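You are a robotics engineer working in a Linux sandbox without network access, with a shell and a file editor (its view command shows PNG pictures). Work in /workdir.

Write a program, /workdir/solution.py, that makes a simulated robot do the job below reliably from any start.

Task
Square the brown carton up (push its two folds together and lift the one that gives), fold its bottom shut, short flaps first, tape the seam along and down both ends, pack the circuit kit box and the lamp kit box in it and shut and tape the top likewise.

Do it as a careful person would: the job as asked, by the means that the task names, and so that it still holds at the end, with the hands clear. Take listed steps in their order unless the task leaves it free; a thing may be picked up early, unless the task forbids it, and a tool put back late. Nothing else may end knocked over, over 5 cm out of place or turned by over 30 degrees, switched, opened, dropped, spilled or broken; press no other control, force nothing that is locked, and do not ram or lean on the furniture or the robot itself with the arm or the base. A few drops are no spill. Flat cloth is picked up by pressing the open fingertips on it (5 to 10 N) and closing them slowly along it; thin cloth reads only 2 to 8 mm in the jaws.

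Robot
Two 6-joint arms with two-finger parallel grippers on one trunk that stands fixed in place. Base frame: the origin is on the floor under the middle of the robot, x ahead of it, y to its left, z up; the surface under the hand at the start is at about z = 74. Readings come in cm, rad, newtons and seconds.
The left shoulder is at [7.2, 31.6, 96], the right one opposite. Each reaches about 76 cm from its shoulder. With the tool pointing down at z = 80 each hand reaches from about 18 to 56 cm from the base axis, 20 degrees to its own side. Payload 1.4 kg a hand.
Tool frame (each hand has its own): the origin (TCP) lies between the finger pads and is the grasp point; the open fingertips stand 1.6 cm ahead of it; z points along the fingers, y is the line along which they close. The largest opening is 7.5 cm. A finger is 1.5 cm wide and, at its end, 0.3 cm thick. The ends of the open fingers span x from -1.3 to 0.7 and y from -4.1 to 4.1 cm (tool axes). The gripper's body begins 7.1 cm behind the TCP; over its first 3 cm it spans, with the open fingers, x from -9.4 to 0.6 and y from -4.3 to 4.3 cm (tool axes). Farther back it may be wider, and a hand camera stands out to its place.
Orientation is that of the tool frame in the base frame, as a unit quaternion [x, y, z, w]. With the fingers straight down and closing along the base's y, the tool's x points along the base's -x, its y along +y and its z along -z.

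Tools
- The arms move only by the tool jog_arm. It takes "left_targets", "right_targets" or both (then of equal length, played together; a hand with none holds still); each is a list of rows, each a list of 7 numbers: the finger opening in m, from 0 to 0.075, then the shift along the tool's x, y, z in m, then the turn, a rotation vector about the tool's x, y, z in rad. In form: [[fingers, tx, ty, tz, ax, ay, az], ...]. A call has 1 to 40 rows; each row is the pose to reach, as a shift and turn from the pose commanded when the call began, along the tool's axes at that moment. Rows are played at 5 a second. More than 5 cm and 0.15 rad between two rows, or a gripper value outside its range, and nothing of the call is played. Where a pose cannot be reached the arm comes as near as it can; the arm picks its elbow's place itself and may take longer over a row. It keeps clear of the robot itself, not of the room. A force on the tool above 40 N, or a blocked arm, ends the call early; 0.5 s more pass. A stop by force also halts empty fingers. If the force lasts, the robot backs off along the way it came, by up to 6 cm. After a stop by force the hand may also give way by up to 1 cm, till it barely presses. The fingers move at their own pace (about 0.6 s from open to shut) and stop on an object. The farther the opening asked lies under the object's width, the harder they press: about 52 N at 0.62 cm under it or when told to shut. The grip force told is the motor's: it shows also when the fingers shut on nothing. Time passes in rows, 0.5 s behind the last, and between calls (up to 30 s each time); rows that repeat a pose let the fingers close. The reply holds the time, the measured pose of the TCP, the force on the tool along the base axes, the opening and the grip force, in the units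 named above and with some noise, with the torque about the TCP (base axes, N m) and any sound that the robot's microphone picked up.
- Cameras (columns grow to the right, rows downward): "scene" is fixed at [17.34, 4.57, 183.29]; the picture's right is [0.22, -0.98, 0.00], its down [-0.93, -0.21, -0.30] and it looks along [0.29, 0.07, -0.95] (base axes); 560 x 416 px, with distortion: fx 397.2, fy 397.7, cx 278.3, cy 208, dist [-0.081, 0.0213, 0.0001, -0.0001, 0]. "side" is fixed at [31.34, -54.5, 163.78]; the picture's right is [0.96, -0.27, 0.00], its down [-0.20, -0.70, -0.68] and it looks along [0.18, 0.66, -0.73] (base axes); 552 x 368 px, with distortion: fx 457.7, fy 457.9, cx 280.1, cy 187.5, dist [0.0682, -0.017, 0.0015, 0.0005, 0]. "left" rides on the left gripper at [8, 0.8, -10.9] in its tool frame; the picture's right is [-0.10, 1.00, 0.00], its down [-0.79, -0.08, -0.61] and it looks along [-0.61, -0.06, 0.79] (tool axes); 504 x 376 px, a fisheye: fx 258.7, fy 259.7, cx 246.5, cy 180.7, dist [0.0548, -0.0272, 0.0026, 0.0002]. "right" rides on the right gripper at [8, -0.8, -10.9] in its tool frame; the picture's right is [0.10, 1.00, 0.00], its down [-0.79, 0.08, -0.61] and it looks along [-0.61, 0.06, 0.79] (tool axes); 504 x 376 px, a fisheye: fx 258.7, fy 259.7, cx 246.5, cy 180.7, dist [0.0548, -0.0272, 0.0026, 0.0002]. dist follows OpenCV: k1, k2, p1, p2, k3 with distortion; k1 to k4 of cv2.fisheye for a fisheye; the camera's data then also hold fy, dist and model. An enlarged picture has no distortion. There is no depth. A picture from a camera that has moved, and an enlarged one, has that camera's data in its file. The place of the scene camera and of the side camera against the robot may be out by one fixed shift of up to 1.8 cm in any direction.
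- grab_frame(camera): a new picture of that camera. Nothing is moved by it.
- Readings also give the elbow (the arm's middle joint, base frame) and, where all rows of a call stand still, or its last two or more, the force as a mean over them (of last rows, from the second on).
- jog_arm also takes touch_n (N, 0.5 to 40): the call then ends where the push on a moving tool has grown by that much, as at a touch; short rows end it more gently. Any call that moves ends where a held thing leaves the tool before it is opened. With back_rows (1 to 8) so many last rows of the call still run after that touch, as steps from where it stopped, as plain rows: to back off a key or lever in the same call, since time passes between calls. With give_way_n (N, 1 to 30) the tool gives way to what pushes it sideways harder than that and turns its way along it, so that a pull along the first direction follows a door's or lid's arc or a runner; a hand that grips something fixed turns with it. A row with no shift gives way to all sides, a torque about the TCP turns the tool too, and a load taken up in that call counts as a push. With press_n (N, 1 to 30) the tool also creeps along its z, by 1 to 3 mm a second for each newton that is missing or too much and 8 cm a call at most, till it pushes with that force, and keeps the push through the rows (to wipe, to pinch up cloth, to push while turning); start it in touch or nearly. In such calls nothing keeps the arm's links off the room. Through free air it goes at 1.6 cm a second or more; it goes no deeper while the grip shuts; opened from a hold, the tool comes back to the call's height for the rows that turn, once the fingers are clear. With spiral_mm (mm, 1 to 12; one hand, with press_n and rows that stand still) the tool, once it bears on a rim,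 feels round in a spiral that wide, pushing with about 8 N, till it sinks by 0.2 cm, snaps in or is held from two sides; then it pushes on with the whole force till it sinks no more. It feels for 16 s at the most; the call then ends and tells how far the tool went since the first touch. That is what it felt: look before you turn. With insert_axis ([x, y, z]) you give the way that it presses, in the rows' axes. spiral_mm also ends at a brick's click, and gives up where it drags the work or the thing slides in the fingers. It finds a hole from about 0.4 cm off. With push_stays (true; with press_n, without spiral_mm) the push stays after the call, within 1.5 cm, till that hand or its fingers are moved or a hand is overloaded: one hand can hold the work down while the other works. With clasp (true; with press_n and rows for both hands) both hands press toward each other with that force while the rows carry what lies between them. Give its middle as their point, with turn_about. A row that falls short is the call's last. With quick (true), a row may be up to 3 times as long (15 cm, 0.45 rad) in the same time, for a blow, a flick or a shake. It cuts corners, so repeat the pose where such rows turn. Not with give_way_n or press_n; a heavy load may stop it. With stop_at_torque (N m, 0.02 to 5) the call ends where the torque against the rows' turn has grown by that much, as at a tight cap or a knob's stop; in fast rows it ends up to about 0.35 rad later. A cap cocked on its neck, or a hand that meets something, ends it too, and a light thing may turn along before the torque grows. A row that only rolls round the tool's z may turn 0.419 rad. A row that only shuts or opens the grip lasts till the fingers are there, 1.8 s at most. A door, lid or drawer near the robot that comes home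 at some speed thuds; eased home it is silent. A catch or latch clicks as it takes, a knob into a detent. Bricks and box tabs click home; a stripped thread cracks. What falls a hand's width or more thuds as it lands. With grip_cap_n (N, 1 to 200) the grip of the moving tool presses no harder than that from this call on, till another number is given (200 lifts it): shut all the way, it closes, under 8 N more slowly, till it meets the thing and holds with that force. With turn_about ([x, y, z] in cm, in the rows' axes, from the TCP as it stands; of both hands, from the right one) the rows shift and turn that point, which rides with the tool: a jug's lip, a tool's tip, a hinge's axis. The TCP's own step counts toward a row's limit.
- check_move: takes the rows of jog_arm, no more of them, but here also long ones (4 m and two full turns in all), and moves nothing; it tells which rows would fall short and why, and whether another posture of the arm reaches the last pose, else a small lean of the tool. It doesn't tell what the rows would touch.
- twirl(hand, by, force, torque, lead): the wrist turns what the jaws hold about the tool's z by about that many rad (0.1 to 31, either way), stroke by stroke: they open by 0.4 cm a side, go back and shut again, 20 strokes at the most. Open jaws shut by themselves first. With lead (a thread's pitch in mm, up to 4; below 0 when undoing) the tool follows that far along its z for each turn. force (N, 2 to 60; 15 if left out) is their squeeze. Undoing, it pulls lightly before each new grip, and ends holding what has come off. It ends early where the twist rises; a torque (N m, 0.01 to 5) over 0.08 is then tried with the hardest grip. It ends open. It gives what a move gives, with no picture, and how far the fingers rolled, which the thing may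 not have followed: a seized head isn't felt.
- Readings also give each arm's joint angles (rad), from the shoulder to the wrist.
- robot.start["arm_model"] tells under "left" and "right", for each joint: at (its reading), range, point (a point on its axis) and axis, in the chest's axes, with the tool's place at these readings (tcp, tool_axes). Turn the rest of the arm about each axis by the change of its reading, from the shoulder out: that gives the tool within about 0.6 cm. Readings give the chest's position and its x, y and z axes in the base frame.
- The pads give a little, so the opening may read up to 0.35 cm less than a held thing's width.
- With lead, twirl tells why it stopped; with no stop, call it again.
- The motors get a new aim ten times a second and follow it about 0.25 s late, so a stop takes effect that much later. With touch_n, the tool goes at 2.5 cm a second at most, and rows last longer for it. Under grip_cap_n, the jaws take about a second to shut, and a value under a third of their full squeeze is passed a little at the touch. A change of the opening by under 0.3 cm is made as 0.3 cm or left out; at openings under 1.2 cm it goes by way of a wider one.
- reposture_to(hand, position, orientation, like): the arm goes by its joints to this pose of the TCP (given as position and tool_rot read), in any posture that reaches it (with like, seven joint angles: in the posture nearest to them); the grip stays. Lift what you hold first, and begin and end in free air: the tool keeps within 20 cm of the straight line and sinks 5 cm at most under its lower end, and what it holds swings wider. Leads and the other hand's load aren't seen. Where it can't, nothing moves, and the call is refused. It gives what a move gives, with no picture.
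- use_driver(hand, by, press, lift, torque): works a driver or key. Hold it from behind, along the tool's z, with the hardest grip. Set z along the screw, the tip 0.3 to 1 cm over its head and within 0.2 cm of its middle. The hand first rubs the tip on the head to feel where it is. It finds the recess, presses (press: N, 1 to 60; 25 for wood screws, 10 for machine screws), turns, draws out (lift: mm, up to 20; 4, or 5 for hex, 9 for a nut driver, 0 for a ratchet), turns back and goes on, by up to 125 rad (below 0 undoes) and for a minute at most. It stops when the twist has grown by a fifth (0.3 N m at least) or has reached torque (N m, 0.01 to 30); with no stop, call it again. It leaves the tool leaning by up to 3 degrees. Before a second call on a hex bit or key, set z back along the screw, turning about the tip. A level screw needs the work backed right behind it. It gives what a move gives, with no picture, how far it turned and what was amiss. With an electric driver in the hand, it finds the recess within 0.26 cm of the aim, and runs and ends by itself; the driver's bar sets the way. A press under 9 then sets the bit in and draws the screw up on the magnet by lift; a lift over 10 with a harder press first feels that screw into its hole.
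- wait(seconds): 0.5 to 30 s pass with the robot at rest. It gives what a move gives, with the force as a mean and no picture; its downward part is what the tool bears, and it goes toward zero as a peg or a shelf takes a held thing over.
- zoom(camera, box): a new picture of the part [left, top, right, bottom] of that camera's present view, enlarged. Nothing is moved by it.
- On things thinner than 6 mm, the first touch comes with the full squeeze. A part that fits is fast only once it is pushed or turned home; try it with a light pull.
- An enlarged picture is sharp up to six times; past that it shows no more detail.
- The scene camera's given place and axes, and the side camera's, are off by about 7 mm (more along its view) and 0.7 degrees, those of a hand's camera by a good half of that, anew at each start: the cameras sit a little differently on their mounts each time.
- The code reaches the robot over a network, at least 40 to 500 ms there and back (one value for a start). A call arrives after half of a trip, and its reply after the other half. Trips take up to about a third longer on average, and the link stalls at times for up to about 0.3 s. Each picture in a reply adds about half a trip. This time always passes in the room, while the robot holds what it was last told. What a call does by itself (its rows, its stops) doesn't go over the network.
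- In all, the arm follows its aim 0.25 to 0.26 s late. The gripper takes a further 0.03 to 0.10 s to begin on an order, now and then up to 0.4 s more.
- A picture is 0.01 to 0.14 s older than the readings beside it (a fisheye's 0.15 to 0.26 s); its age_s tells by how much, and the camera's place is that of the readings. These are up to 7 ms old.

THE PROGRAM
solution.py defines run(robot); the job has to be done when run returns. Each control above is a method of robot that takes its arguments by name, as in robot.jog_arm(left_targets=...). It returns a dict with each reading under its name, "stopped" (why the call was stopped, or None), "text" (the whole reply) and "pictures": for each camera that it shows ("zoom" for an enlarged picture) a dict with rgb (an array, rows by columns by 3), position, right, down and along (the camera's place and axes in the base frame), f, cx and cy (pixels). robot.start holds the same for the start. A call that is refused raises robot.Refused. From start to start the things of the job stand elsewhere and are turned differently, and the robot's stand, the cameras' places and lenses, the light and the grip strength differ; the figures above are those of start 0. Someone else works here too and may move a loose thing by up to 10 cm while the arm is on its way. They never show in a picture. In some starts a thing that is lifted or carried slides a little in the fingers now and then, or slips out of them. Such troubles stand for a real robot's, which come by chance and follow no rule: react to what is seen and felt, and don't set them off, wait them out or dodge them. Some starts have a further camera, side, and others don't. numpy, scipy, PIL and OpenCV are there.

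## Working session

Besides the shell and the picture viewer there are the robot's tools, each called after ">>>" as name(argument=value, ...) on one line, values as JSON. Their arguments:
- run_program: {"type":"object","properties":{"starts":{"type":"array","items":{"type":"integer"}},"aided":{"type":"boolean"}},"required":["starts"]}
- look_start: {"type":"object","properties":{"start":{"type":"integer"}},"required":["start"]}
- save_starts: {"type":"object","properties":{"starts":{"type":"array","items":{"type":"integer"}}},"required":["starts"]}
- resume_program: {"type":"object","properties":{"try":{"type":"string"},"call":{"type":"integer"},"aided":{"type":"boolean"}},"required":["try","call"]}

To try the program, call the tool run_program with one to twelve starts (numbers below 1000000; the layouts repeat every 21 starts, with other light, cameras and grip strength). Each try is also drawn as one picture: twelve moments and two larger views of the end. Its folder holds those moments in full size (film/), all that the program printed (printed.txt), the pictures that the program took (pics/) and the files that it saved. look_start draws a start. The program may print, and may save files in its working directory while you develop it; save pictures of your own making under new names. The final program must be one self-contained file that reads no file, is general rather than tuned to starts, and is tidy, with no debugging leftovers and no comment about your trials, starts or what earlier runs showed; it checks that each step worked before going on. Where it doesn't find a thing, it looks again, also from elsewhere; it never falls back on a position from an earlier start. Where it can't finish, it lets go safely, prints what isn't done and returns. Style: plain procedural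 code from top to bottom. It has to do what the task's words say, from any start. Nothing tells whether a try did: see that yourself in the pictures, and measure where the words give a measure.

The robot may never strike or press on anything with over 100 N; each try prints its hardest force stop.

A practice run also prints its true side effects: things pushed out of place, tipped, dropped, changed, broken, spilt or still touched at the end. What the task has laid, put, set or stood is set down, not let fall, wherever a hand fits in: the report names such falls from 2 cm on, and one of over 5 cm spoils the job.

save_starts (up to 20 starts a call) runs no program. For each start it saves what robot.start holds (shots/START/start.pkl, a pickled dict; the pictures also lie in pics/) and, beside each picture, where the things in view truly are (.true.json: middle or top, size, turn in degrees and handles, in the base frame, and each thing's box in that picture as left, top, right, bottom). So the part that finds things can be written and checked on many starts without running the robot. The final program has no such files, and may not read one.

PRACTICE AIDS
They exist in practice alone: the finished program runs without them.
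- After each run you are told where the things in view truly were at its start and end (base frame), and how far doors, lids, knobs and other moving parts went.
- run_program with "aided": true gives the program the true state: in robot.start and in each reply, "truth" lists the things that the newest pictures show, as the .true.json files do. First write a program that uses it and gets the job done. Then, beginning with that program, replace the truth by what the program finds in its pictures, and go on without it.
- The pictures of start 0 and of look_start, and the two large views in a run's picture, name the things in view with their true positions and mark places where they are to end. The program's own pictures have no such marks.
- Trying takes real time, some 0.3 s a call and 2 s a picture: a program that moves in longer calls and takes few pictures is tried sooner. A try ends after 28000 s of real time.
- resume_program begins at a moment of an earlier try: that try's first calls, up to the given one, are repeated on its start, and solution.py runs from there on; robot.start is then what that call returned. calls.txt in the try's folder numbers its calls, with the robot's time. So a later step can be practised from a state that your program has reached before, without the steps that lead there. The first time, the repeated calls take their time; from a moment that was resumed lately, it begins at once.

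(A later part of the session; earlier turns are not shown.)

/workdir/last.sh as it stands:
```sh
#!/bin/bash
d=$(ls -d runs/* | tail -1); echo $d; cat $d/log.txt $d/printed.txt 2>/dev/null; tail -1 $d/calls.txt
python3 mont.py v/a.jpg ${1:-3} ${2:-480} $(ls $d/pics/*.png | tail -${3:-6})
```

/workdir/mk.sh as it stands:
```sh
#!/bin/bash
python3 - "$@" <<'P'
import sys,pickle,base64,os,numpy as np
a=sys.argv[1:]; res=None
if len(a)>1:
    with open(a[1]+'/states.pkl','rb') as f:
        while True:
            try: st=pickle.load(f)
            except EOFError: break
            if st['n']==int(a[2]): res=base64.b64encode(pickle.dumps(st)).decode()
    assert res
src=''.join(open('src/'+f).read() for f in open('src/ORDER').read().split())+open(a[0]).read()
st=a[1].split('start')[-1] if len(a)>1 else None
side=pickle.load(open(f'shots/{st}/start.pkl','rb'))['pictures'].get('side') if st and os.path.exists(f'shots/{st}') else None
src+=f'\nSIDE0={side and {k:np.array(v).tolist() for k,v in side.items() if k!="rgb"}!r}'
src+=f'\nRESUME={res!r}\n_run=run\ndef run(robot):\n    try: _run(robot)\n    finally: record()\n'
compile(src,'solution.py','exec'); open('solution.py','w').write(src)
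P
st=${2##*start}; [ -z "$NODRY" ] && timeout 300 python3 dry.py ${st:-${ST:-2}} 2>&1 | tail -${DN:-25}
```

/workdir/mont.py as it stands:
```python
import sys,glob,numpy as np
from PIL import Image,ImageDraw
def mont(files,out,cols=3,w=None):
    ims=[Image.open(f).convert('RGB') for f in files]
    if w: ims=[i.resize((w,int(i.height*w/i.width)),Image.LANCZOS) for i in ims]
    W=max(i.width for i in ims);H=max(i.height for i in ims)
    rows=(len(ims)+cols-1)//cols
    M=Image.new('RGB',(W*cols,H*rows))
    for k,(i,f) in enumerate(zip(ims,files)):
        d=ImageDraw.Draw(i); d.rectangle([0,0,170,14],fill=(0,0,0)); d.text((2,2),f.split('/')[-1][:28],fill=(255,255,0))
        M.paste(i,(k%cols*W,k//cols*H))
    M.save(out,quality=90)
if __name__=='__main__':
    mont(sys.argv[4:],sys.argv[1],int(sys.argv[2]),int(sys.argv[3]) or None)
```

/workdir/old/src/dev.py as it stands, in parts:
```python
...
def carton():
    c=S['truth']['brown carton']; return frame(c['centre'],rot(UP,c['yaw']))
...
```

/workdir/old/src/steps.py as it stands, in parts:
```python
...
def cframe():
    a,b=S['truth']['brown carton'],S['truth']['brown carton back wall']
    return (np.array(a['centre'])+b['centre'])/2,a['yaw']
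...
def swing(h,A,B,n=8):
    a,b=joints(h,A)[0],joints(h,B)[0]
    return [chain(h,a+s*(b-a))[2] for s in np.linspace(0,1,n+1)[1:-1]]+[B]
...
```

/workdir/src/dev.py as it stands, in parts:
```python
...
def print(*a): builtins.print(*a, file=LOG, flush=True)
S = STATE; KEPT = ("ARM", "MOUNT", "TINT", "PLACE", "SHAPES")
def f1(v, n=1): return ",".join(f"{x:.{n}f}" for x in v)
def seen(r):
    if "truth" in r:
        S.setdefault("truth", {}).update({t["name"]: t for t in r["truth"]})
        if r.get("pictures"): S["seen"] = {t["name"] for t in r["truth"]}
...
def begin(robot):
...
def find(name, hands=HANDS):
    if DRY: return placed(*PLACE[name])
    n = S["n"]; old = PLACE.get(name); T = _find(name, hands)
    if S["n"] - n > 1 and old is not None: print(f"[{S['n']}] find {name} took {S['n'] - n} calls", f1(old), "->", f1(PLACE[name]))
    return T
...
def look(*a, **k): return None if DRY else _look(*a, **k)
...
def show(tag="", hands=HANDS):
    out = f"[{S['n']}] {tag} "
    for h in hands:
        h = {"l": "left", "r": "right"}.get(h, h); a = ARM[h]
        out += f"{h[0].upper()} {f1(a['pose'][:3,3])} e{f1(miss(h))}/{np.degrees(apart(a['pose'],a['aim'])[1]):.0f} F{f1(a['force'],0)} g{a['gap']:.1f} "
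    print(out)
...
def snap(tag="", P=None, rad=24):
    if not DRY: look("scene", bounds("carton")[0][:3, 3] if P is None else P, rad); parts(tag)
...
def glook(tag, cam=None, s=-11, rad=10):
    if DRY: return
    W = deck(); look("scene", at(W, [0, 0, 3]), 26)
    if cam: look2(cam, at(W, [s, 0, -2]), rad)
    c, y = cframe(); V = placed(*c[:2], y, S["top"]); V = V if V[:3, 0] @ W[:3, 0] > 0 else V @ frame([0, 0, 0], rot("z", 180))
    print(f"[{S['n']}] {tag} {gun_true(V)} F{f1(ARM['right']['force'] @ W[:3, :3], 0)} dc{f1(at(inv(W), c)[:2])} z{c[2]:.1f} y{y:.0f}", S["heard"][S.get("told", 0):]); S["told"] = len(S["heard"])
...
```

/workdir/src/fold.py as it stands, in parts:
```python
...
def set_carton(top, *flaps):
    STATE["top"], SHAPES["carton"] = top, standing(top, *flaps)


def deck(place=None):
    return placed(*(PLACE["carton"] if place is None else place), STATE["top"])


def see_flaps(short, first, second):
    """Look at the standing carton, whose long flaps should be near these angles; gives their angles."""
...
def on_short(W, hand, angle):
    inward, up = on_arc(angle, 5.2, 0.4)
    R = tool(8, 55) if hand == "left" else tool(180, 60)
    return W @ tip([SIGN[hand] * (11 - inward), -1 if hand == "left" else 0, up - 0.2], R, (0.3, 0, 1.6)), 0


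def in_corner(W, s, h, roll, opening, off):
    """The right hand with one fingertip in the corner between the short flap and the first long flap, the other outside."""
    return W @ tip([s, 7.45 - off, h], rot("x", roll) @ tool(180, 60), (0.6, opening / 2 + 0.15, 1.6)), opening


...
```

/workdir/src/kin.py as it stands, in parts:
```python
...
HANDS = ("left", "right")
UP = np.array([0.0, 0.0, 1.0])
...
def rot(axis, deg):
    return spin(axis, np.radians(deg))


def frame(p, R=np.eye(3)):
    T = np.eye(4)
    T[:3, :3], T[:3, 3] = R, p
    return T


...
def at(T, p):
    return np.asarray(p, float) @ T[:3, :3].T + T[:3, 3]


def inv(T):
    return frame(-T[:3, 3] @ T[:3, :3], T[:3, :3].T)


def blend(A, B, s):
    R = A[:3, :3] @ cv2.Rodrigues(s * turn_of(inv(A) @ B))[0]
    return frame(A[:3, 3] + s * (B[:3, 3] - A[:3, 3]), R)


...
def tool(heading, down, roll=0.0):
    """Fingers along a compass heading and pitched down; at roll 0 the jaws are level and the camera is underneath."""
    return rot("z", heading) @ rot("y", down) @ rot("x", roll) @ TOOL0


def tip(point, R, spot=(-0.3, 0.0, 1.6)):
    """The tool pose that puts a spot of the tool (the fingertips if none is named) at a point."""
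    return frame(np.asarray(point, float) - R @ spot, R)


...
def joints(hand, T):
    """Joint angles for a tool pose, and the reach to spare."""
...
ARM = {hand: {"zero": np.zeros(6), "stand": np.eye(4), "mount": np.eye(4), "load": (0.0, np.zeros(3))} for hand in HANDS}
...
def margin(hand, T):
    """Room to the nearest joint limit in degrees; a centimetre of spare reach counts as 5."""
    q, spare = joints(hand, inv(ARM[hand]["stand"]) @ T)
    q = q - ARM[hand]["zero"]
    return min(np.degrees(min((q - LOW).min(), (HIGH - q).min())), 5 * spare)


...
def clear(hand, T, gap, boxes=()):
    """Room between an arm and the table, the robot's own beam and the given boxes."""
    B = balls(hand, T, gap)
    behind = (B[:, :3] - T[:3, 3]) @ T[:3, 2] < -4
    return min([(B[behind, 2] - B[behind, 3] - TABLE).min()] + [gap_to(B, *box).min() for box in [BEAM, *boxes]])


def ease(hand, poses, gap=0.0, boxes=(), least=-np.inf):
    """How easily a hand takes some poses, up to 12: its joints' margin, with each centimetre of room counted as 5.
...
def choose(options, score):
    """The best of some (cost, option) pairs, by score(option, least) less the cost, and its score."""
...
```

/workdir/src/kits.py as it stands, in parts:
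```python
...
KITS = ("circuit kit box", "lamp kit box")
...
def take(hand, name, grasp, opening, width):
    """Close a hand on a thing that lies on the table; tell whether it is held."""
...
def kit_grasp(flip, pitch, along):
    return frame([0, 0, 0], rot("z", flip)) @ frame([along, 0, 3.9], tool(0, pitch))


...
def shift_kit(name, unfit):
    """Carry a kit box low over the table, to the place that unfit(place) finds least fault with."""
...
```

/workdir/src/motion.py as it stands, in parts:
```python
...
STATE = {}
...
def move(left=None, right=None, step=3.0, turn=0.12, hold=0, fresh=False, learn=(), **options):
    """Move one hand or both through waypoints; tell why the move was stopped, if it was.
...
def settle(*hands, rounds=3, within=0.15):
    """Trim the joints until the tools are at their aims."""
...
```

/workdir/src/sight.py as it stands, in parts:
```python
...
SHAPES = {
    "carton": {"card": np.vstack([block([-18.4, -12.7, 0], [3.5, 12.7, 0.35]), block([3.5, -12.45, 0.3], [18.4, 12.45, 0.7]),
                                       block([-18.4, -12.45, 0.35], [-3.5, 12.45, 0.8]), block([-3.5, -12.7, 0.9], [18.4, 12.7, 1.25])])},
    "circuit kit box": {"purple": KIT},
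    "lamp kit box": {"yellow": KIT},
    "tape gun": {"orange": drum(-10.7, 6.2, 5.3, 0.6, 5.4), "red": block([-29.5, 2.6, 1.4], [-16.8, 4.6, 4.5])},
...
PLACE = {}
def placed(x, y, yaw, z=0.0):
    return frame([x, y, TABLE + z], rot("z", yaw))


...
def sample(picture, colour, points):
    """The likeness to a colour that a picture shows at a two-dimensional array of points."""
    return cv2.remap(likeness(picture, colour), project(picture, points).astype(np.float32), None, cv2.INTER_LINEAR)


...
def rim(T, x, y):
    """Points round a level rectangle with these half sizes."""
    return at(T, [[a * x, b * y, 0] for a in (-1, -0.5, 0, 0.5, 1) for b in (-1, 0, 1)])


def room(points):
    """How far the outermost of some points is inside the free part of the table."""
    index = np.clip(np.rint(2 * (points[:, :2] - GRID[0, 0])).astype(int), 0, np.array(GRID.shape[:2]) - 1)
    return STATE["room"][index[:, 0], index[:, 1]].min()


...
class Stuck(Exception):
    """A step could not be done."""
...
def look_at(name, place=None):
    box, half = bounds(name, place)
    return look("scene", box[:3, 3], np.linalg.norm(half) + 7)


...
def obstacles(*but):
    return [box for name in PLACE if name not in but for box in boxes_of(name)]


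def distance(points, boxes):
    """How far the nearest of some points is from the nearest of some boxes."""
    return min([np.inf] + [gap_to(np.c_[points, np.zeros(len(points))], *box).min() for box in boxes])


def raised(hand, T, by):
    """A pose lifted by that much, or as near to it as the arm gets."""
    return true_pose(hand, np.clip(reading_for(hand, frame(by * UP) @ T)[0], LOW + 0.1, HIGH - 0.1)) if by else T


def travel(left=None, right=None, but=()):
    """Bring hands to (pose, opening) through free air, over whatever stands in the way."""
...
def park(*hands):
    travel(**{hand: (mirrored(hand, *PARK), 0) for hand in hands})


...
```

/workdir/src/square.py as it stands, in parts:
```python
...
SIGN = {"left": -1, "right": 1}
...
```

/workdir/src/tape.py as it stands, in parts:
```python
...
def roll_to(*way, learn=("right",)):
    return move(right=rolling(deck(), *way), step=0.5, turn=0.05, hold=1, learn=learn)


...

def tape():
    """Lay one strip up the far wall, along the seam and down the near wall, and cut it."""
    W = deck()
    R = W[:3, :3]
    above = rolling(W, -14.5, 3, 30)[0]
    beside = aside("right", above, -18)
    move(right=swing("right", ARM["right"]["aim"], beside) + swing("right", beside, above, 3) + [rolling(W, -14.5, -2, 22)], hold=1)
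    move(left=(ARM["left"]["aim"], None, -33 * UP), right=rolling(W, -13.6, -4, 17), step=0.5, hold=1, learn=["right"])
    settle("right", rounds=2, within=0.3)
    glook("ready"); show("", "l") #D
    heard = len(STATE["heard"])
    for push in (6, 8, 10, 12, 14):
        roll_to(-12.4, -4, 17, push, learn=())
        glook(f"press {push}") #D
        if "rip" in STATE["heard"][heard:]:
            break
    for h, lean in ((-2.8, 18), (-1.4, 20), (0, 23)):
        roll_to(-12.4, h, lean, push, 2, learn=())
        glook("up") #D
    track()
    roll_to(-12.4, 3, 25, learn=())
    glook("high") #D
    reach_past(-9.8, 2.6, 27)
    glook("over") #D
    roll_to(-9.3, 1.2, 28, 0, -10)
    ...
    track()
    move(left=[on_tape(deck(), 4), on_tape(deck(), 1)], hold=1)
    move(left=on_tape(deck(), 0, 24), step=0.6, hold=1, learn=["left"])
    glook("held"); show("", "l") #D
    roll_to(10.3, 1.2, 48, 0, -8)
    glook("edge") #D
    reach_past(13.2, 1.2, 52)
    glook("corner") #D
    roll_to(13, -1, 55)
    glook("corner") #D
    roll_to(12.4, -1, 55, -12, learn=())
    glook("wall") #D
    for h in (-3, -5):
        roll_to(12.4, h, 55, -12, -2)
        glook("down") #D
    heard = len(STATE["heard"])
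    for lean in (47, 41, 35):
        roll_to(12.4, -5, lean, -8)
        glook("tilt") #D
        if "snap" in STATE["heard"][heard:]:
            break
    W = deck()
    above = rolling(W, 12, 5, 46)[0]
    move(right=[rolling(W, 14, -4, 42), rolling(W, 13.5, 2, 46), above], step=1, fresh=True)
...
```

View /workdir/v/a.jpg

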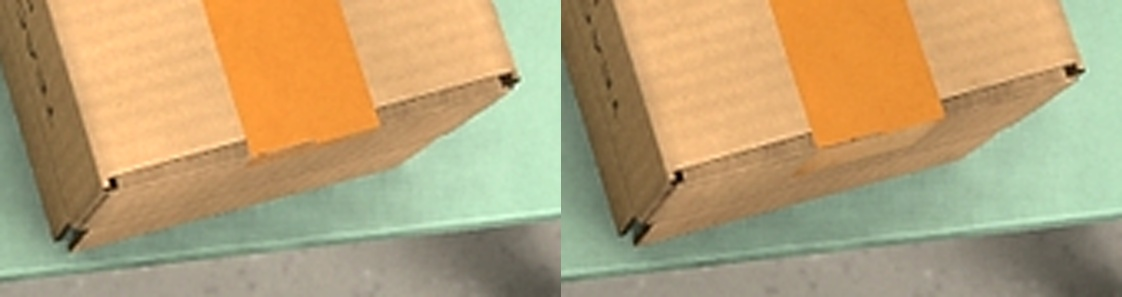

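```bash
cd /workdir && python3 - <<'P'
s=open('src/tape.py').read()
a=s.index("    roll_to(13, -1, 55)"); b=s.index("    heard = len(STATE[\"heard\"])\n    for lean in (47")
s=s[:a]+'''    roll_to(13, -1, 55)
    roll_to(12.9, -2.5, 55)
    glook("corner") #D
    push = stick(12.4, -2.5, 55, -1)
    for h in (-3.8, -5):
        roll_to(12.4, h, 55, push, -2)
        glook("down") #D
'''+s[b:]
a=s.index("    heard = len(STATE[\"heard\"])\n    for push in (6"); b=s.index("    for h, lean in ((-2.8")
s=s[:a]+"    push = stick(-12.4, -4, 17, 0)\n"+s[b:]
s=s.replace('''def tape():''','''def stick(s, h, lean, up):
    """Press the roller on a wall, harder and harder, until the tape is heard to take; gives the push that did it."""
    heard = len(STATE["heard"])
    for push in -np.sign(s) * np.array([4, 7, 9, 11, 13]):
        roll_to(s, h, lean, push, up)
        glook(f"press {push}") #D
        if "rip" in STATE["heard"][heard:]:
            break
    return push


def tape():''')
open('src/tape.py','w').write(s)
P
cat > t2.py <<'P'
exec(open('/workdir/s1.py').read())
L=pickle.load(open('/workdir/layouts.pkl','rb'))
for i in range(21):
    print(i,*(f"{n[:4]} {f1(p,0):14}" for n,p in L[i]['places'].items()))
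def clasp(W,hand,s,z):
    k=SIGN[hand]; return W@tip([s,k*7.7,z],tool(-125*k,30,62*k))
for place in ((43.9,-9.2,-171),(46,-8,-174),(42,-14,-176),(45,-14,-180),(40,-5,-165)):
    W=placed(*place)
    print(place,[[round(min(margin(h,clasp(W,h,s,z)),5*clear(h,clasp(W,h,s,z),0))) for h in HANDS] for s,z in ((-3,9.4),(-3,18.5),(-6,18.5),(-9,18.5),(-12,18.5),(-6,8.4),(0,8.4),(6,8.4))])
P
python3 t2.py; cat runs/067_start2/log.txt | cut -c1-200
```

```text
0 cart 45,2,-85       circ 64,26,-12      lamp 55,39,-149     tape 69,-28,21     
1 cart 54,-17,-59     circ 51,13,169      lamp 48,25,20       tape 73,-49,10     
2 cart 46,-2,-104     circ 49,32,18       lamp 46,47,-130     tape 69,-31,16     
3 cart 47,2,-90       circ 50,28,2        lamp 50,36,173      tape 65,-32,10     
4 cart 47,-8,-116     circ 53,20,-151     lamp 56,34,31       tape 64,-42,13     
5 cart 47,-7,-100     circ 50,19,28       lamp 60,35,144      tape 69,-33,35     
6 cart 52,7,-90       circ 58,32,-2       lamp 51,44,-52      tape 70,-27,10     
7 cart 52,-3,-90      circ 60,20,-3       lamp 52,42,51       tape 70,-37,10     
8 cart 55,12,-24      circ 44,34,-5       lamp 50,45,-23      tape 67,-27,-6     
9 cart 42,-8,-90      circ 50,18,165      lamp 42,36,-128     tape 60,-42,10     
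10 cart 51,-5,-82      circ 64,23,174      lamp 50,36,179      tape 72,-38,10     
11 cart 53,1,-87       circ 38,38,106      lamp 49,44,90       tape 61,-34,-13    
12 cart 48,3,-106      circ 46,27,0        lamp 38,42,-58      tape 61,-28,20     
13 cart 47,-3,-90      circ 50,23,2        lamp 50,36,103      tape 65,-37,10     
14 cart 50,-24,-114    circ 66,0,-42       lamp 78,13,-180     tape 48,-58,-24    
15 cart 48,1,-94       circ 54,28,2        lamp 49,42,40       tape 67,-33,10     
16 cart 45,-24,-117    circ 67,-9,-42      lamp 74,3,123       tape 47,-59,-15    
17 cart 49,-10,-110    circ 51,18,-10      lamp 62,30,146      tape 70,-40,15     
18 cart 44,11,-124     circ 42,37,-15      lamp 47,53,-13      tape 68,-17,31     
19 cart 50,-8,-91      circ 53,18,-11      lamp 47,32,-36      tape 73,-34,24     
20 cart 50,1,-99       circ 60,30,12       lamp 44,47,-91      tape 72,-27,25     
(43.9, -9.2, -171) [[47, 35], [53, 35], [59, 36], [66, 36], [67, 37], [45, 36], [41, 35], [18, 34]]
(46, -8, -174) [[50, 38], [59, 38], [65, 39], [64, 39], [57, 39], [45, 39], [45, 38], [32, 37]]
(42, -14, -176) [[50, 34], [59, 34], [65, 34], [66, 35], [60, 35], [45, 34], [44, 33], [14, 24]]
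(45, -14, -180) [[50, 36], [67, 36], [65, 37], [52, 37], [39, 38], [45, 37], [45, 36], [34, 32]]
(40, -5, -165) [[30, 36], [36, 36], [41, 36], [47, 37], [53, 37], [35, 36], [23, 35], [-6, 31]]
[43.75 -9.15 91.9 ]
     c 43.8,-9.2,86.6 y-169 t90 wall 88 88 bottom(lrfb) 90 90 90 90 top(lrfb) 0 0 -0 1
margin [(array([ 0.31, -0.63,  0.71]), np.float64(8.947068990874783), np.float64(83.96976469592911)), (array([-0.31, -0.63, -0.71]), np.float64(8.947068990874783), np.float64(83.96976469592911))]
191 clasped tips ['-3.3,-7.7,83.4', '-3.2,7.9,83.3'] walls [42.6, -1.6, 86.6] [45.3, -16.7, 86.6] ax [0.0, 0.0, 1.0] z [81.6, 91.7] F -5,16,2 5,-15,0
193 up tips ['-1.9,-7.9,85.3', '-2.5,7.8,85.8'] walls [40.7, -1.7, 88.1] [44.0, -16.6, 88.9] ax [-0.16, 0.01, 0.99] z [81.4, 94.8] F 3,9,-5 6,-11,-3
194 up tips ['-1.8,-8.0,88.2', '-2.4,7.7,88.8'] walls [39.4, -1.9, 90.3] [42.8, -16.8, 91.1] ax [-0.5, -0.06, 0.86] z [80.4, 100.1] F -5,11,-5 4,-11,-3
196 up tips ['-3.2,-8.1,91.7', '-3.2,7.5,92.1'] walls [41.5, -1.5, 87.7] [44.2, -16.7, 88.5] ax [-0.57, -0.14, -0.81] z [77.2, 98.3] F -4,10,-6 4,-11,-4
198 up tips ['-6.5,-8.2,92.3', '-6.1,7.4,92.6'] walls [46.2, -0.6, 88.0] [48.4, -15.8, 88.6] ax [-0.25, -0.08, -0.97] z [80.3, 95.7] F -8,13,-2 -6,-11,-1
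200 up tips ['-6.5,-8.2,92.3', '-6.1,7.4,92.6'] walls [46.2, -0.6, 88.0] [48.4, -15.8, 88.7] ax [-0.25, -0.08, -0.97] z [80.3, 95.7] F -8,12,-1 -4,-11,-0
201 up tips ['-1.3,-8.3,88.1', '-2.1,7.4,89.3'] walls [40.9, -1.7, 83.8] [44.3, -16.7, 85.3] ax [-0.28, -0.16, -0.94] z [75.6, 92.0] F 4,8,-4 6,-10,-1
203 up tips ['2.4,-8.1,86.0', '1.8,7.6,86.5'] walls [37.6, -2.3, 81.7] [40.8, -17.4, 82.5] ax [-0.21, -0.1, -0.97] z [74.2, 89.1] F 1,8,-2 5,-9,1
204 up tips ['5.3,-8.0,83.9', '4.8,7.8,83.9'] walls [35.5, -2.7, 79.6] [38.5, -17.8, 79.9] ax [-0.02, -0.02, -1.0] z [74.3, 84.9] F -0,11,3 6,-10,0
206 up tips ['5.5,-7.7,83.0', '5.2,8.0,83.0'] walls [35.4, -3.0, 79.2] [38.5, -18.0, 79.2] ax [0.0, 0.0, -1.0] z [74.2, 84.3] F -4,17,8 1,-14,7
208 end tips ['5.7,-10.7,82.0', '5.7,10.8,82.4'] walls [35.4, -2.9, 79.2] [38.4, -18.0, 79.2] ax [0.0, 0.0, -1.0] z [74.2, 84.3] F 1,-4,-4 -4,3,2
     c 36.9,-10.4,79.2 y10 t90 wall 88 88 bottom(lrfb) 90 90 90 90 top(lrfb) 0 0 -0 1
```

```bash
cd /workdir && cat > src/pack.py <<'P'


# ---------------------------------------------------------------- moving the standing carton

def clasp(W, s, height, roll, out=0.0, force=0.0):
    """Both hands' fingertips on the long walls: at a small roll they hold the carton fast, at a large one it can swing."""
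    return {hand: (W @ tip([s, k * (7.7 + out), height], tool(-125 * k, 30, roll * k)), 0, -k * force * W[:3, 1]) for hand, k in SIGN.items()}


def together(*stations):
    return {hand: [station[hand] for station in stations] for hand in HANDS}


def close_in(*spot):
    travel(**{hand: way[:2] for hand, way in clasp(*spot, 4).items()})
    move(**clasp(*spot, 1), hold=1, learn=HANDS)
    settle(*HANDS, rounds=1, within=0.3)
    move(**together(clasp(*spot), clasp(*spot, 0, 12)), step=0.6, hold=2)


def back_out(*spot):
    move(**together(clasp(*spot), clasp(*spot, 3)), step=0.6)
    move(**{hand: raised(hand, way[0], 6) for hand, way in clasp(*spot, 7).items()}, fresh=True)


def turn_over():
    """Lift the carton between two fingertips under its middle, so that it swings over, and lay it on its bottom."""
    W = placed(*PLACE["carton"])
    close_in(W, -2.2, 9.6, 62)
    for s, height in ((-1.5, 12), (-1.5, 15), (-3, 18.5), (-11, 18.5), (-7, 15.5), (-3.5, 13), (-1, 10.5), (0, 8.8)):
        move(**clasp(W, s, height, 62, 0, 12), step=0.6, hold=1)
        if not DRY: look("scene", at(W, [0, 0, 10]), 26); b = S["truth"]["brown carton back wall"]; print(S["n"], "turn", f1(at(inv(W), cframe()[0])), f1(b["axis"], 2), *(f1(at(inv(W) @ ARM[h]["pose"], [-.3, 0, 1.6])) for h in HANDS)) #D
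    move(**clasp(W, 0, 8.4, 62, 0, 12), step=0.6)
    back_out(W, 0, 8.4, 62)
    set_carton(10.7, 0, 0, 0)


def on_flap(W, side, pitch, h=3.5):
    """The right hand astride an upright long flap."""
    return W @ tip([4, 7.55 * side, h], tool(180, pitch))


def slide(place):
    """Pinch an upright long flap and slide the carton to a place."""
    A, B = deck(), deck(place)
    grips = [(abs(pitch - 60) / 15, (side, pitch)) for side in (-1, 1) for pitch in (45, 60, 75)]
    grip, easy = choose(grips, lambda g, least: ease("right", [on_flap(W, *g, h) for W in (A, B) for h in (3.5, 9)], 4, [], least))
    print("slide", grip, "margin", round(easy)) #D
    travel(right=(on_flap(A, *grip, 10), 4.5))
    move(right=on_flap(A, *grip), step=1.5, hold=1, learn=["right"])
    move(right=(on_flap(A, *grip), 0), hold=3)
    move(right=[on_flap(blend(A, B, s), *grip, 3.8) for s in np.linspace(0, 1, 7)[1:]], step=2, turn=0.08, hold=1)
    settle("right", rounds=2)
    move(right=[on_flap(B, *grip), (on_flap(B, *grip), 3)], hold=2)
    move(right=on_flap(B, *grip, 10), step=1.5)
    PLACE["carton"] = np.array(place, float)


# ---------------------------------------------------------------- packing

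PITCHES = (88, 78, 68)


def in_carton(C, hand, pitch, across, height, tilt=0.0):
    """A hand that reaches into the open carton with its whole length inside the flaps."""
    k = SIGN[hand]
    return C @ frame([-k * (0.45 + 0.16 * (90 - pitch)), across, height + 4.3], rot("x", tilt) @ tool(90 + 90 * k, pitch))


def way_in(C, hand, pitch, side):
    """From over the flaps down to the floor of the carton, on one side of it."""
    if side > 0:
        return [in_carton(C, hand, pitch, *way) for way in ((0, 19.5), (0, 10), (1, 4, 4), (3.6, 0.6, 10))]
    return [in_carton(C, hand, pitch, *way) for way in ((-1, 19.5), (-1, 12), (-2.6, 8, -5), (-2.8, 0.5, -7))]


def packing_ease(C, hand, pitch, least=-np.inf):
    return ease(hand, [way_in(C, hand, pitch, side)[i] for i in (0, -1) for side in (1, -1)], 5, [], least)


def packing_grasp(name, place, hands, least=-np.inf):
    """The best hand, pitch and grasp for taking a box from a place into the carton, and its ease."""
    A, others = placed(*place), obstacles(name)

    def grasp(pitch, flip):
        return kit_grasp(flip, pitch, 0.16 * (90 - pitch) - 0.5)

    def score(option, worst):
        hand, pitch, flip = option
        return min(hands[hand, pitch], ease(hand, [frame(z * UP) @ A @ grasp(pitch, flip) for z in (0, 5)], 7.5, others, max(worst, least)))

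    (hand, pitch, flip), easy = choose([((90 - pitch) / 20, (hand, pitch, flip)) for hand, pitch in hands for flip in (0, 180)], score)
    return hand, pitch, grasp(pitch, flip), easy


def seen_inside(name):
    """The points at the height of a packed box's top, in the carton's frame, where that box's colour is seen."""
    if DRY: return np.zeros((300, 2)) #D
    grid = np.mgrid[-11:11:0.5, -7.5:7.5:0.5, 6.9:7].transpose(1, 2, 3, 0)[:, :, 0]
    colour, = SHAPES[name]
    found = grid[sample(look_at("carton"), colour, at(placed(*PLACE["carton"]), grid)) > 0.3][:, :2]
    print("  inside", name, len(found), f1(np.percentile(found, [3, 97], axis=0).T.ravel()) if len(found) else "") #D
    return found


def put_in(name, hand, pitch, grasp, side):
    """Carry a box that is held over the flaps and set it down in the carton."""
    ARM[hand]["load"] = (2.0, inv(grasp)[:3, 3])
    way = way_in(placed(*PLACE["carton"]), hand, pitch, side)
    high = raised(hand, ARM[hand]["aim"], 20)
    move(**{hand: [raised(hand, ARM[hand]["aim"], 8), high] + swing(hand, high, frame(UP) @ way[0], 6)}, step=2.5, turn=0.09, hold=1, fresh=True)
    move(**{hand: way[0]}, hold=1, learn=[hand])
    show("over", [hand]); snap() #D
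    for T in way[1:]:
        move(**{hand: T}, step=1, turn=0.05, hold=1, learn=[hand])
        show("in", [hand]); snap() #D
    move(**{hand: frame(-0.5 * UP) @ way[-1]}, step=0.5, hold=1, learn=[hand])
    ARM[hand]["load"] = (0.0, np.zeros(3))
    move(**{hand: (ARM[hand]["aim"], 6.2)}, hold=3)
    show("let go", [hand]); snap() #D
    move(**{hand: [way[-1] @ frame([0, 0, -5]), (way[1], 3), (raised(hand, way[0], 0), 0)]}, step=1.5, fresh=True)
    park(hand)


def pack():
    for _ in range(12):
        left = [name for name in KITS if name not in STATE["packed"]]
        if not left:
            return
        see_flaps(0, 0, 0)
        C = placed(*PLACE["carton"])
        hands = {(hand, pitch): packing_ease(C, hand, pitch) for hand in HANDS for pitch in PITCHES}
        hands = {key: easy for key, easy in hands.items() if easy > min(3, max(hands.values()) - 1)}
        for name in left:
            find(name)
        name = max(left, key=lambda name: packing_grasp(name, PLACE[name], hands)[3])
        hand, pitch, grasp, easy = packing_grasp(name, PLACE[name], hands)
        print("pack", name, hand, pitch, "margin", round(easy), [(h[0], p, round(e)) for (h, p), e in hands.items()]) #D
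        if easy < min(2, max(hands.values()) - 1):
            shift_kit(name, lambda spot, least: max(0, min(8, max(hands.values())) - packing_grasp(name, spot, hands, least - 12)[3]))
            park(*HANDS)
        elif take(hand, name, grasp, 7.3, 4.7):
            put_in(name, hand, pitch, grasp, -1 if STATE["packed"] else 1)
            see_flaps(0, 0, 0)
            if len(seen_inside(name)) > 100:
                STATE["packed"].append(name)
                del PLACE[name]
    raise Stuck("the kit boxes could not be packed")


def folding_place(also):
    """Where the standing carton is best placed for its short flaps, and for what else is to be done there."""
    others, now = obstacles("carton"), PLACE["carton"]

    def score(place, least):
        W, foot = deck(place), placed(*place, 2)
        worst = min(4 * room(rim(foot, 11.2, 7.7)) + 4, 4 * distance(rim(foot, 11.2, 7.7), others))
        for hand in HANDS:
            if worst > least:
                worst = min(worst, ease(hand, [on_short(W, hand, a)[0] for a in (-25, 90, 120)], 0, others, least))
        if worst > least:
            worst = min(worst, ease("right", [in_corner(W, 9, 9, 30, 7.5, 1.3)[0], in_corner(W, 6, 0, 48, 0, 0.3)[0]], 5, others, least))
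        return min(worst, also(place, least)) if worst > least else worst

    options = [(np.hypot(x - now[0], y - now[1]) / 10 + abs(yaw + 95) / 15, (x, y, yaw))
               for x in range(38, 53) for y in range(-22, 13, 2) for yaw in range(-125, -64, 10)]
    place, worst = choose(options, score)
    print("fold at", f1(place), "margin", round(worst, 1)) #D
    return np.array(place, float)


def packing_place():
    hand = "left" if np.mean([PLACE[name][1] for name in KITS]) > 10 else "right"
    return folding_place(lambda place, least: max(packing_ease(placed(*place), hand, pitch, least) for pitch in PITCHES[:2]))
P
sed -i 's/tape.py steps.py/tape.py pack.py steps.py/' src/ORDER
cat > e51.py <<'P'
def run(robot):
    begin(robot); S["packed"]=[]
    see_flaps(90,90,90); turn_over(); see_flaps(0,0,0)
    park("left"); slide(packing_place()); park("right"); pack()
P
time ./mk.sh e51.py runs/078_start2 226
```

```text
fold at 39.0,12.0,-95.0 margin 6.0
slide (-1, 60) margin 12
pack circuit kit box left 68 margin 12 [('l', 78, 6), ('l', 68, 12)]
pack lamp kit box left 68 margin 12 [('l', 78, 6), ('l', 68, 12)]
dry ok, calls to 274
real	0m7.312s
user	0m7.042s
sys	0m0.206s
```

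```bash
cd /workdir && cat > t2.py <<'P'
exec(open('/workdir/s1.py').read())
STATE['top']=10.7
for hand,places in (('left',((44,3,-95),(44,8,-95),(44,8,-85),(44,8,-75),(46,8,-85),(42,8,-85))),('right',((46,-9,-95),(46,-14,-105),(48,-16,-115)))):
  for place in places:
    C=placed(*place);W=deck(place)
    print(hand,place,'short',[round(ease(h,[on_short(W,h,a)[0] for a in (-25,90,120)])) for h in HANDS],'corner',round(ease("right", [in_corner(W, 9, 9, 30, 7.5, 1.3)[0], in_corner(W, 6, 0, 48, 0, 0.3)[0]])))
    for p in (88,78,68,58):
        print('   ',p,[[round(margin(hand,T)) for T in way_in(C,hand,p,s)] for s in (1,-1)],np.degrees(joints(hand,way_in(C,hand,p,1)[0])[0]).round())
P
python3 t2.py
```

```text
left (44, 3, -95) short [12, 12] corner 12
    88 [[-16, 9, 20, 23], [-17, 7, 11, 20]] [-40.  61.  14. 104.  -2.  55.]
    78 [[-12, 16, 27, 31], [-12, 16, 20, 27]] [-39.  60.  14. 100. -10.  56.]
    68 [[1, 23, 35, 38], [5, 23, 28, 35]] [-37.  52.  29.  87. -18.  56.]
    58 [[10, 31, 42, 44], [14, 31, 37, 43]] [-36.  43.  46.  72. -27.  55.]
left (44, 8, -95) short [12, 12] corner 12
    88 [[-9, 17, 33, 39], [-5, 15, 18, 29]] [-35.  51.  31.  97.  -2.  60.]
    78 [[0, 24, 40, 45], [3, 21, 24, 35]] [-34.  45.  42.  88. -11.  61.]
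    68 [[9, 31, 47, 51], [11, 28, 32, 43]] [-32.  40.  51.  79. -19.  61.]
    58 [[18, 39, 54, 55], [20, 37, 40, 51]] [-31.  35.  60.  70. -29.  60.]
left (44, 8, -85) short [12, 12] corner 12
    88 [[-14, 16, 32, 35], [-8, 13, 17, 28]] [-35.  57.  20. 102.  -2.  50.]
    78 [[1, 25, 40, 43], [3, 22, 26, 37]] [-33.  46.  40.  87.  -9.  51.]
    68 [[12, 35, 48, 51], [14, 32, 36, 47]] [-32.  39.  52.  75. -17.  51.]
    58 [[23, 45, 56, 59], [26, 42, 46, 58]] [-31.  34.  63.  64. -26.  50.]
left (44, 8, -75) short [12, 12] corner 12
    88 [[-17, 15, 29, 32], [-13, 12, 17, 28]] [-34.  60.  14. 105.  -1.  41.]
    78 [[1, 26, 38, 42], [4, 23, 28, 39]] [-33.  47.  38.  86.  -8.  41.]
    68 [[15, 37, 48, 52], [17, 35, 39, 49]] [-32.  39.  53.  72. -15.  41.]
    58 [[25, 47, 58, 61], [29, 47, 52, 60]] [-31.  32.  65.  58. -22.  40.]
left (46, 8, -85) short [12, 12] corner 12
    88 [[-17, 12, 24, 27], [-17, 9, 13, 24]] [-33.  61.  14. 104.  -2.  52.]
    78 [[-12, 20, 32, 35], [-4, 19, 23, 32]] [-32.  59.  14. 100. -10.  52.]
    68 [[7, 28, 40, 43], [10, 28, 32, 40]] [-31.  46.  40.  81. -18.  52.]
    58 [[15, 36, 48, 50], [19, 37, 42, 49]] [-29.  39.  54.  68. -26.  51.]
left (42, 8, -85) short [12, 12] corner 12
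    88 [[-4, 20, 35, 43], [-2, 17, 21, 32]] [-36.  45.  41.  92.  -2.  49.]
    78 [[6, 28, 44, 52], [8, 25, 29, 41]] [-35.  39.  51.  82.  -9.  50.]
    68 [[16, 38, 53, 60], [18, 35, 39, 50]] [-33.  34.  61.  71. -17.  50.]
    58 [[27, 48, 63, 66], [29, 45, 50, 59]] [-32.  29.  70.  60. -25.  48.]
right (46, -9, -95) short [12, 12] corner 12
    88 [[-17, 13, 27, 30], [-17, 11, 15, 26]] [ 32.  60.  14. 105.   2. -53.]
    78 [[-6, 22, 34, 37], [-1, 20, 23, 34]] [ 31.  53.  26.  94.  10. -53.]
    68 [[8, 30, 42, 45], [11, 29, 33, 42]] [ 30.  44.  44.  80.  18. -53.]
    58 [[17, 38, 50, 52], [21, 39, 43, 51]] [ 28.  38.  56.  67.  26. -52.]
right (46, -14, -105) short [11, 12] corner 12
    88 [[-8, 18, 33, 39], [-5, 15, 19, 30]] [ 26.  50.  33.  96.   2. -49.]
    78 [[4, 27, 42, 47], [6, 24, 28, 39]] [ 25.  42.  46.  84.   9. -49.]
    68 [[15, 36, 52, 55], [16, 34, 38, 49]] [ 24.  36.  57.  73.  17. -49.]
    58 [[26, 47, 61, 63], [28, 44, 49, 59]] [ 22.  31.  67.  61.  25. -48.]
right (48, -16, -115) short [-20, 12] corner 12
    88 [[-17, 14, 28, 31], [-17, 11, 16, 27]] [ 22.  60.  14. 105.   1. -43.]
    78 [[0, 25, 37, 40], [3, 22, 27, 38]] [ 21.  49.  35.  88.   8. -43.]
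    68 [[13, 35, 46, 50], [16, 34, 38, 47]] [ 20.  40.  51.  73.  15. -43.]
    58 [[24, 45, 56, 59], [27, 45, 51, 58]] [ 19.  34.  63.  60.  22. -41.]
```

```bash
cd /workdir && python3 - <<'P'
s=open('src/pack.py').read()
a=s.index("    if side > 0:\n        return [in_carton"); b=s.index("def packing_ease")
s=s[:a]+'''    lower = ((0.5, 12, 10), (0.5, 7, 3), (1.5, 3, 5), (3.6, 0.6, 10)) if side > 0 else ((-1, 12, 5), (-2.6, 8, -4), (-2.8, 4, -7), (-2.8, 0.5, -7))
    return [in_carton(C, hand, pitch, *way) for way in ((2, 19.7, 24), *lower)]


'''+s[b:]
s=s.replace("for i in (0, -1) for side in (1, -1)]","for i, side in ((0, 1), (1, -1), (2, -1))]")
open('src/pack.py','w').write(s)
P
python3 t2.py | cut -c1-90 | grep -v "^    58"; ./mk.sh e51.py runs/078_start2 226
```

```text
left (44, 3, -95) short [12, 12] corner 12
    88 [[21, 20, 17, 21, 23], [21, 16, 13, 16, 20]] [-44.  36.  61.  63.  13.  54.]
    78 [[28, 27, 24, 28, 31], [28, 24, 22, 24, 27]] [-42.  32.  68.  54.   4.  56.]
    68 [[36, 35, 31, 36, 38], [36, 32, 30, 31, 35]] [-41.  28.  75.  46.  -5.  58.]
left (44, 8, -95) short [12, 12] corner 12
    88 [[31, 28, 27, 36, 39], [31, 22, 20, 23, 29]] [-39.  27.  75.  56.  11.  59.]
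    78 [[38, 35, 34, 42, 45], [38, 29, 26, 29, 35]] [-37.  23.  80.  50.   2.  61.]
    68 [[44, 42, 41, 49, 51], [44, 36, 33, 36, 43]] [-35.  21.  85.  43.  -8.  62.]
left (44, 8, -85) short [12, 12] corner 12
    88 [[27, 26, 26, 33, 35], [27, 21, 19, 22, 28]] [-39.  31.  69.  61.  15.  49.]
    78 [[36, 34, 35, 41, 43], [36, 29, 28, 31, 37]] [-38.  26.  76.  52.   7.  52.]
    68 [[45, 44, 44, 49, 51], [45, 39, 37, 41, 47]] [-36.  22.  83.  43.  -2.  53.]
left (44, 8, -75) short [12, 12] corner 12
    88 [[22, 23, 24, 30, 32], [22, 18, 18, 22, 28]] [-39.  35.  63.  66.  18.  39.]
    78 [[32, 34, 34, 39, 42], [32, 29, 29, 33, 39]] [-38.  29.  72.  55.  11.  42.]
    68 [[42, 45, 44, 49, 52], [42, 41, 41, 45, 49]] [-37.  24.  80.  44.   4.  44.]
left (46, 8, -85) short [12, 12] corner 12
    88 [[23, 23, 20, 25, 27], [23, 17, 15, 18, 24]] [-37.  35.  63.  63.  14.  51.]
    78 [[31, 31, 28, 32, 35], [31, 27, 24, 28, 32]] [-36.  30.  70.  54.   6.  53.]
    68 [[39, 39, 36, 40, 43], [39, 36, 34, 36, 40]] [-35.  26.  77.  45.  -3.  54.]
left (42, 8, -85) short [12, 12] corner 12
    88 [[28, 28, 29, 38, 43], [28, 23, 22, 26, 32]] [-41.  27.  75.  59.  15.  47.]
    78 [[37, 37, 38, 46, 52], [37, 32, 31, 35, 41]] [-39.  22.  82.  50.   7.  50.]
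    68 [[46, 46, 47, 56, 60], [46, 41, 40, 44, 50]] [-38.  19.  88.  42.  -1.  52.]
right (46, -9, -95) short [12, 12] corner 12
    88 [[26, 24, 23, 27, 30], [26, 19, 16, 20, 26]] [ 36.  33.  66.  61. -14. -52.]
    78 [[33, 33, 30, 35, 37], [33, 27, 25, 28, 34]] [ 35.  29.  73.  53.  -5. -54.]
    68 [[41, 41, 38, 43, 45], [41, 36, 34, 38, 42]] [ 33.  25.  79.  44.   3. -55.]
right (46, -14, -105) short [11, 12] corner 12
    88 [[27, 27, 27, 36, 39], [27, 22, 20, 24, 30]] [ 31.  29.  71.  61. -15. -47.]
    78 [[36, 36, 36, 45, 47], [36, 31, 29, 33, 39]] [ 30.  25.  78.  51.  -8. -50.]
    68 [[45, 45, 46, 53, 55], [45, 40, 39, 43, 49]] [ 28.  21.  85.  42.   1. -51.]
right (48, -16, -115) short [-20, 12] corner 12
    88 [[22, 23, 24, 29, 31], [22, 18, 17, 22, 27]] [ 27.  35.  62.  66. -17. -41.]
    78 [[32, 33, 33, 38, 40], [32, 29, 28, 32, 38]] [ 26.  29.  71.  55. -10. -44.]
    68 [[41, 44, 43, 47, 50], [41, 40, 39, 44, 47]] [ 25.  25.  79.  44.  -3. -46.]
fold at 41.0,-2.0,-95.0 margin 12.0
slide (-1, 60) margin 12
pack circuit kit box left 78 margin 12 [('l', 78, 12), ('l', 68, 12), ('r', 88, 12), ('r', 78, 12), ('r', 68, 12)]
!! [252] left margin 2.0 clear 8.7 [  4.  52.  28.  82.   2. -12.]
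pack lamp kit box left 78 margin 12 [('l', 78, 12), ('l', 68, 12), ('r', 88, 12), ('r', 78, 12), ('r', 68, 12)]
!! [266] left margin 3.8 clear 9.8 [ 23.  49.  34.  82.   4. -25.]
dry ok, calls to 277
```

>>> resume_program(try="078_start2", call=226, aided=true)

```text
start 2: the program ran to its end; ended at 512 s after 90 calls; force stops 0; side effects: none; picture: runs/079_start2/film.png
truly, at the start (base frame, cm): brown carton middle [48.0, 4.7, 74.2], turned -104.0 degrees; circuit kit box middle [49.1, 32.3, 77.2], turned 18.0 degrees; brown carton inside top [43.6, 5.8, 81.8], turned -104.0 degrees; lamp kit box middle [45.8, 46.6, 77.2], turned -130.0 degrees; red tape gun middle [54.0, -29.7, 76.9], turned 16.0 degrees; brown carton right bottom flap middle [35.2, -11.1, 74.4], turned to -0.0 degrees (shut 90.0, open 0.0); brown carton right wall middle [43.4, -13.2, 74.4], turned to 2.0 degrees (shut 90.0, open 0.0); brown carton back bottom flap middle [35.7, -7.6, 75.1], turned to 0.0 degrees (shut 90.0, open 0.0); brown carton back wall middle [44.3, -9.8, 75.1], turned to 178.0 degrees (shut 90.0, open 0.0); brown carton back top flap middle [52.9, -12.0, 75.1], turned to 0.0 degrees (shut 90.0, open 0.0); scrap tray middle [56.5, -63.0, 75.5], turned -90.0 degrees
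truly, at the end (base frame, cm): brown carton middle [32.4, -1.1, 79.2], turned 86.0 degrees; circuit kit box middle [44.9, -3.2, 78.0], turned -95.0 degrees; brown carton inside top [40.0, -1.7, 74.8], turned 86.0 degrees; lamp kit box middle [37.5, -1.9, 78.0], turned 87.0 degrees; brown carton left top flap middle [39.2, -12.7, 87.7], turned to 0.0 degrees (shut 90.0, open 0.0); brown carton left wall middle [39.2, -12.7, 79.2], turned to 89.4 degrees (shut 90.0, open 0.0); scrap tray middle [56.5, -63.0, 75.5], turned -90.0 degrees; red tape gun middle [54.1, -29.6, 76.9], turned 16.0 degrees; brown carton right top flap middle [40.8, 9.6, 87.7], turned to 0.0 degrees (shut 90.0, open 0.0)
truly, parts that move: brown carton right bottom flap turns from 90 (shut) to 0 (open) degrees: -0 at the start, -0 to 90 on the way, 89.8 at the end; brown carton right wall turns from 90 (shut) to 0 (open) degrees: 2 at the start, 2 to 89.4 on the way, 89.4 at the end; brown carton back bottom flap turns from 90 (shut) to 0 (open) degrees: 0 at the start, 0 to 90.2 on the way, 90 at the end; brown carton back wall turns from 90 (shut) to 0 (open) degrees: 178 at the start, 90.6 to 178 on the way, 90.6 at the end; brown carton back top flap turns from 90 (shut) to 0 (open) degrees: 0 at the start, 0 to 0.4 on the way, 0.4 at the end; brown carton front bottom flap turns from 90 (shut) to 0 (open) degrees: 90.3 at the start, 90.1 to 90.3 on the way, 90.1 at the end; brown carton left bottom flap turns from 90 (shut) to 0 (open) degrees: 90 at the start, 89.8 to 90 on the way, 89.8 at the end; brown carton front top flap turns from 90 (shut) to 0 (open) degrees: -3.5 at the start, -3.5 to 1.4 on the way, -0.4 at the end
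```

```bash
cd /workdir && ./last.sh 4 400 16 | cut -c1-170
```

```text
runs/079_start2
flaps 43.9,-9.2,-171.3,90.0,90.0 0.08,0.07,0.55,10.00,10.00 1.0
[227]  c 44.0,-9.2,86.6 y-171 t90 wall 89 89 b(lrfb) 90 90 90 90 t(lrfb) - -0 1 -
233 turn 0.9,-0.3,14.3 -0.13,0.06,0.99 -1.1,-8.0,10.7 -2.3,7.8,11.9
235 turn 2.0,-0.2,16.4 -0.41,-0.01,0.91 -1.0,-8.0,13.6 -2.1,7.8,14.8
237 turn -1.5,0.2,13.1 -0.55,-0.19,-0.81 -2.7,-8.2,17.1 -3.7,7.6,18.2
239 turn -10.7,0.3,13.5 -0.26,-0.19,-0.95 -10.4,-8.0,17.2 -11.6,7.5,19.0
241 turn -6.0,0.2,9.8 -0.31,-0.24,-0.92 -5.6,-8.2,13.5 -7.7,7.4,15.6
243 turn -3.4,0.1,7.3 -0.08,-0.15,-0.98 -1.9,-8.1,11.1 -4.0,7.6,12.9
245 turn -2.0,0.1,5.6 0.01,-0.05,-1.00 -0.2,-7.9,9.7 -1.9,7.9,10.5
247 turn -1.9,0.2,5.2 0.00,0.00,-1.00 0.3,-7.6,8.7 -1.7,8.2,9.4
flaps 45.5,-8.7,-167.1,-0.3,0.2 0.08,0.09,0.55,1.06,6.22 0.98
[251]  c 45.5,-8.9,79.2 y13 t90 wall 89 89 b(lrfb) 90 90 90 90 t(lrfb) 0 0 0 0
fold at 41.0,-2.0,-95.0 margin 12.0
slide (-1, 60) margin 12
flaps 41.2,-1.8,-94.8,-0.6,0.2 0.09,0.09,0.57,1.12,3.11 0.98
[262]  c 41.2,-2.0,79.2 y86 t90 wall - 89 b(lrfb) - - - - t(lrfb) 0 0 - -
pack circuit kit box left 78 margin 12 [('l', 78, 12), ('l', 68, 12), ('r', 88, 12), ('r', 78, 12), ('r', 68, 12)]
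  confirm circuit kit box -0.03,0.02,-0.09
[271] gripped L 52.0,32.5,77.6 e-0.0,0.0,-0.3/0 F4,1,-1 g4.7 
!! [271] left margin 2.2 clear 8.7 [  4.  52.  29.  82.   2. -12.]
[273] over L 43.0,-4.4,98.0 e-0.0,0.0,-0.0/0 F7,-8,1 g4.7 
[274]  c 41.2,-2.0,79.2 y86 t90 wall 89 89 b(lrfb) 90 90 90 90 t(lrfb) 0 0 -0 0
[275] in L 42.1,-4.4,90.9 e0.6,-0.1,0.6/2 F-7,7,-4 g4.7 
[276]  c 41.2,-2.0,79.2 y86 t90 wall 89 89 b(lrfb) 90 90 90 90 t(lrfb) 0 0 -0 0
[277] in L 41.5,-4.2,85.3 e-0.0,0.1,0.0/0 F-7,7,-4 g4.7 
[278]  c 41.2,-2.0,79.2 y86 t90 wall 89 89 b(lrfb) 90 90 90 90 t(lrfb) 0 0 -0 0
[279] in L 42.2,-4.4,81.3 e-0.3,-0.0,0.0/1 F-0,0,0 g4.7 
[280]  c 41.2,-2.0,79.2 y86 t90 wall 89 89 b(lrfb) 90 90 90 90 t(lrfb) 0 0 -0 0
[281] in L 44.4,-4.5,78.8 e-0.2,0.0,-0.1/0 F2,-2,-1 g4.7 
[282]  c 41.2,-2.0,79.2 y86 t90 wall 89 89 b(lrfb) 90 90 90 90 t(lrfb) 0 0 -0 0
[284] let go L 44.7,-4.5,78.4 e0.1,-0.0,0.0/0 F-0,-1,2 g6.1 
[285]  c 41.8,-2.1,79.2 y85 t90 wall 89 89 b(lrfb) 90 90 90 90 t(lrfb) 0 0 -0 0
flaps 41.8,-1.9,-95.1,-0.8,0.2 0.09,0.09,0.59,1.11,3.09 0.96
[288]  c 41.8,-2.1,79.2 y85 t90 wall - 89 b(lrfb) - - - - t(lrfb) 0 0 - -
  inside circuit kit box 286 -6.5,9.0,1.0,6.0
flaps 41.8,-1.9,-95.0,-0.8,0.8 0.10,0.09,0.57,1.13,3.00 0.98
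[290]  c 41.8,-2.1,79.2 y85 t90 wall - 89 b(lrfb) - - - - t(lrfb) 0 0 - -
pack lamp kit box left 78 margin 12 [('l', 78, 12), ('l', 68, 12), ('r', 88, 11), ('r', 78, 12), ('r', 68, 12)]
  confirm lamp kit box 0.05,0.15,0.05
[297] gripped L 48.9,47.4,77.9 e0.3,0.0,-0.0/1 F-6,-3,2 g4.5 
!! [297] left margin 3.2 clear 9.8 [ 23.  50.  32.  82.   4. -24.]
[300] over L 43.5,-4.5,98.2 e-0.1,-0.0,0.2/0 F1,0,-0 g4.5 
[301]  c 41.8,-2.1,79.2 y85 t90 wall 89 89 b(lrfb) 90 90 90 90 t(lrfb) 0 0 -0 0
[302] in L 41.2,-4.3,90.6 e0.6,-0.1,0.3/2 F-4,3,-2 g4.5 
[303]  c 41.8,-2.1,79.2 y85 t90 wall 89 89 b(lrfb) 90 90 90 90 t(lrfb) 0 0 -0 0
[304] in L 38.9,-4.0,86.2 e-0.1,0.0,-0.1/0 F-7,6,-4 g4.5 
[305]  c 41.8,-2.1,79.2 y85 t90 wall 89 89 b(lrfb) 90 90 90 90 t(lrfb) 0 0 -0 0
[306] in L 38.7,-3.9,82.3 e-0.0,0.1,0.0/1 F-9,6,-1 g4.5 
[307]  c 41.8,-2.1,79.2 y85 t90 wall 89 89 b(lrfb) 90 90 90 90 t(lrfb) 0 0 -0 0
[308] in L 38.7,-3.9,79.1 e-0.1,0.1,0.3/1 F-0,1,3 g4.5 
[309]  c 41.8,-2.1,79.2 y85 t90 wall 89 89 b(lrfb) 90 90 90 90 t(lrfb) 0 0 -0 0
[311] let go L 38.7,-4.0,78.5 e-0.1,-0.0,0.2/0 F-5,5,7 g6.1 
[312]  c 41.4,-2.0,79.2 y86 t90 wall 89 89 b(lrfb) 90 90 90 90 t(lrfb) 0 0 -0 0
flaps 41.4,-1.8,-94.4,-0.8,-0.1 0.09,0.09,0.57,1.11,2.28 0.98
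[315]  c 41.4,-2.0,79.2 y86 t90 wall - 89 b(lrfb) - - - - t(lrfb) 0 0 - -
  inside lamp kit box 325 -7.0,8.1,-4.5,0.0
316 511.7 s zoom
```

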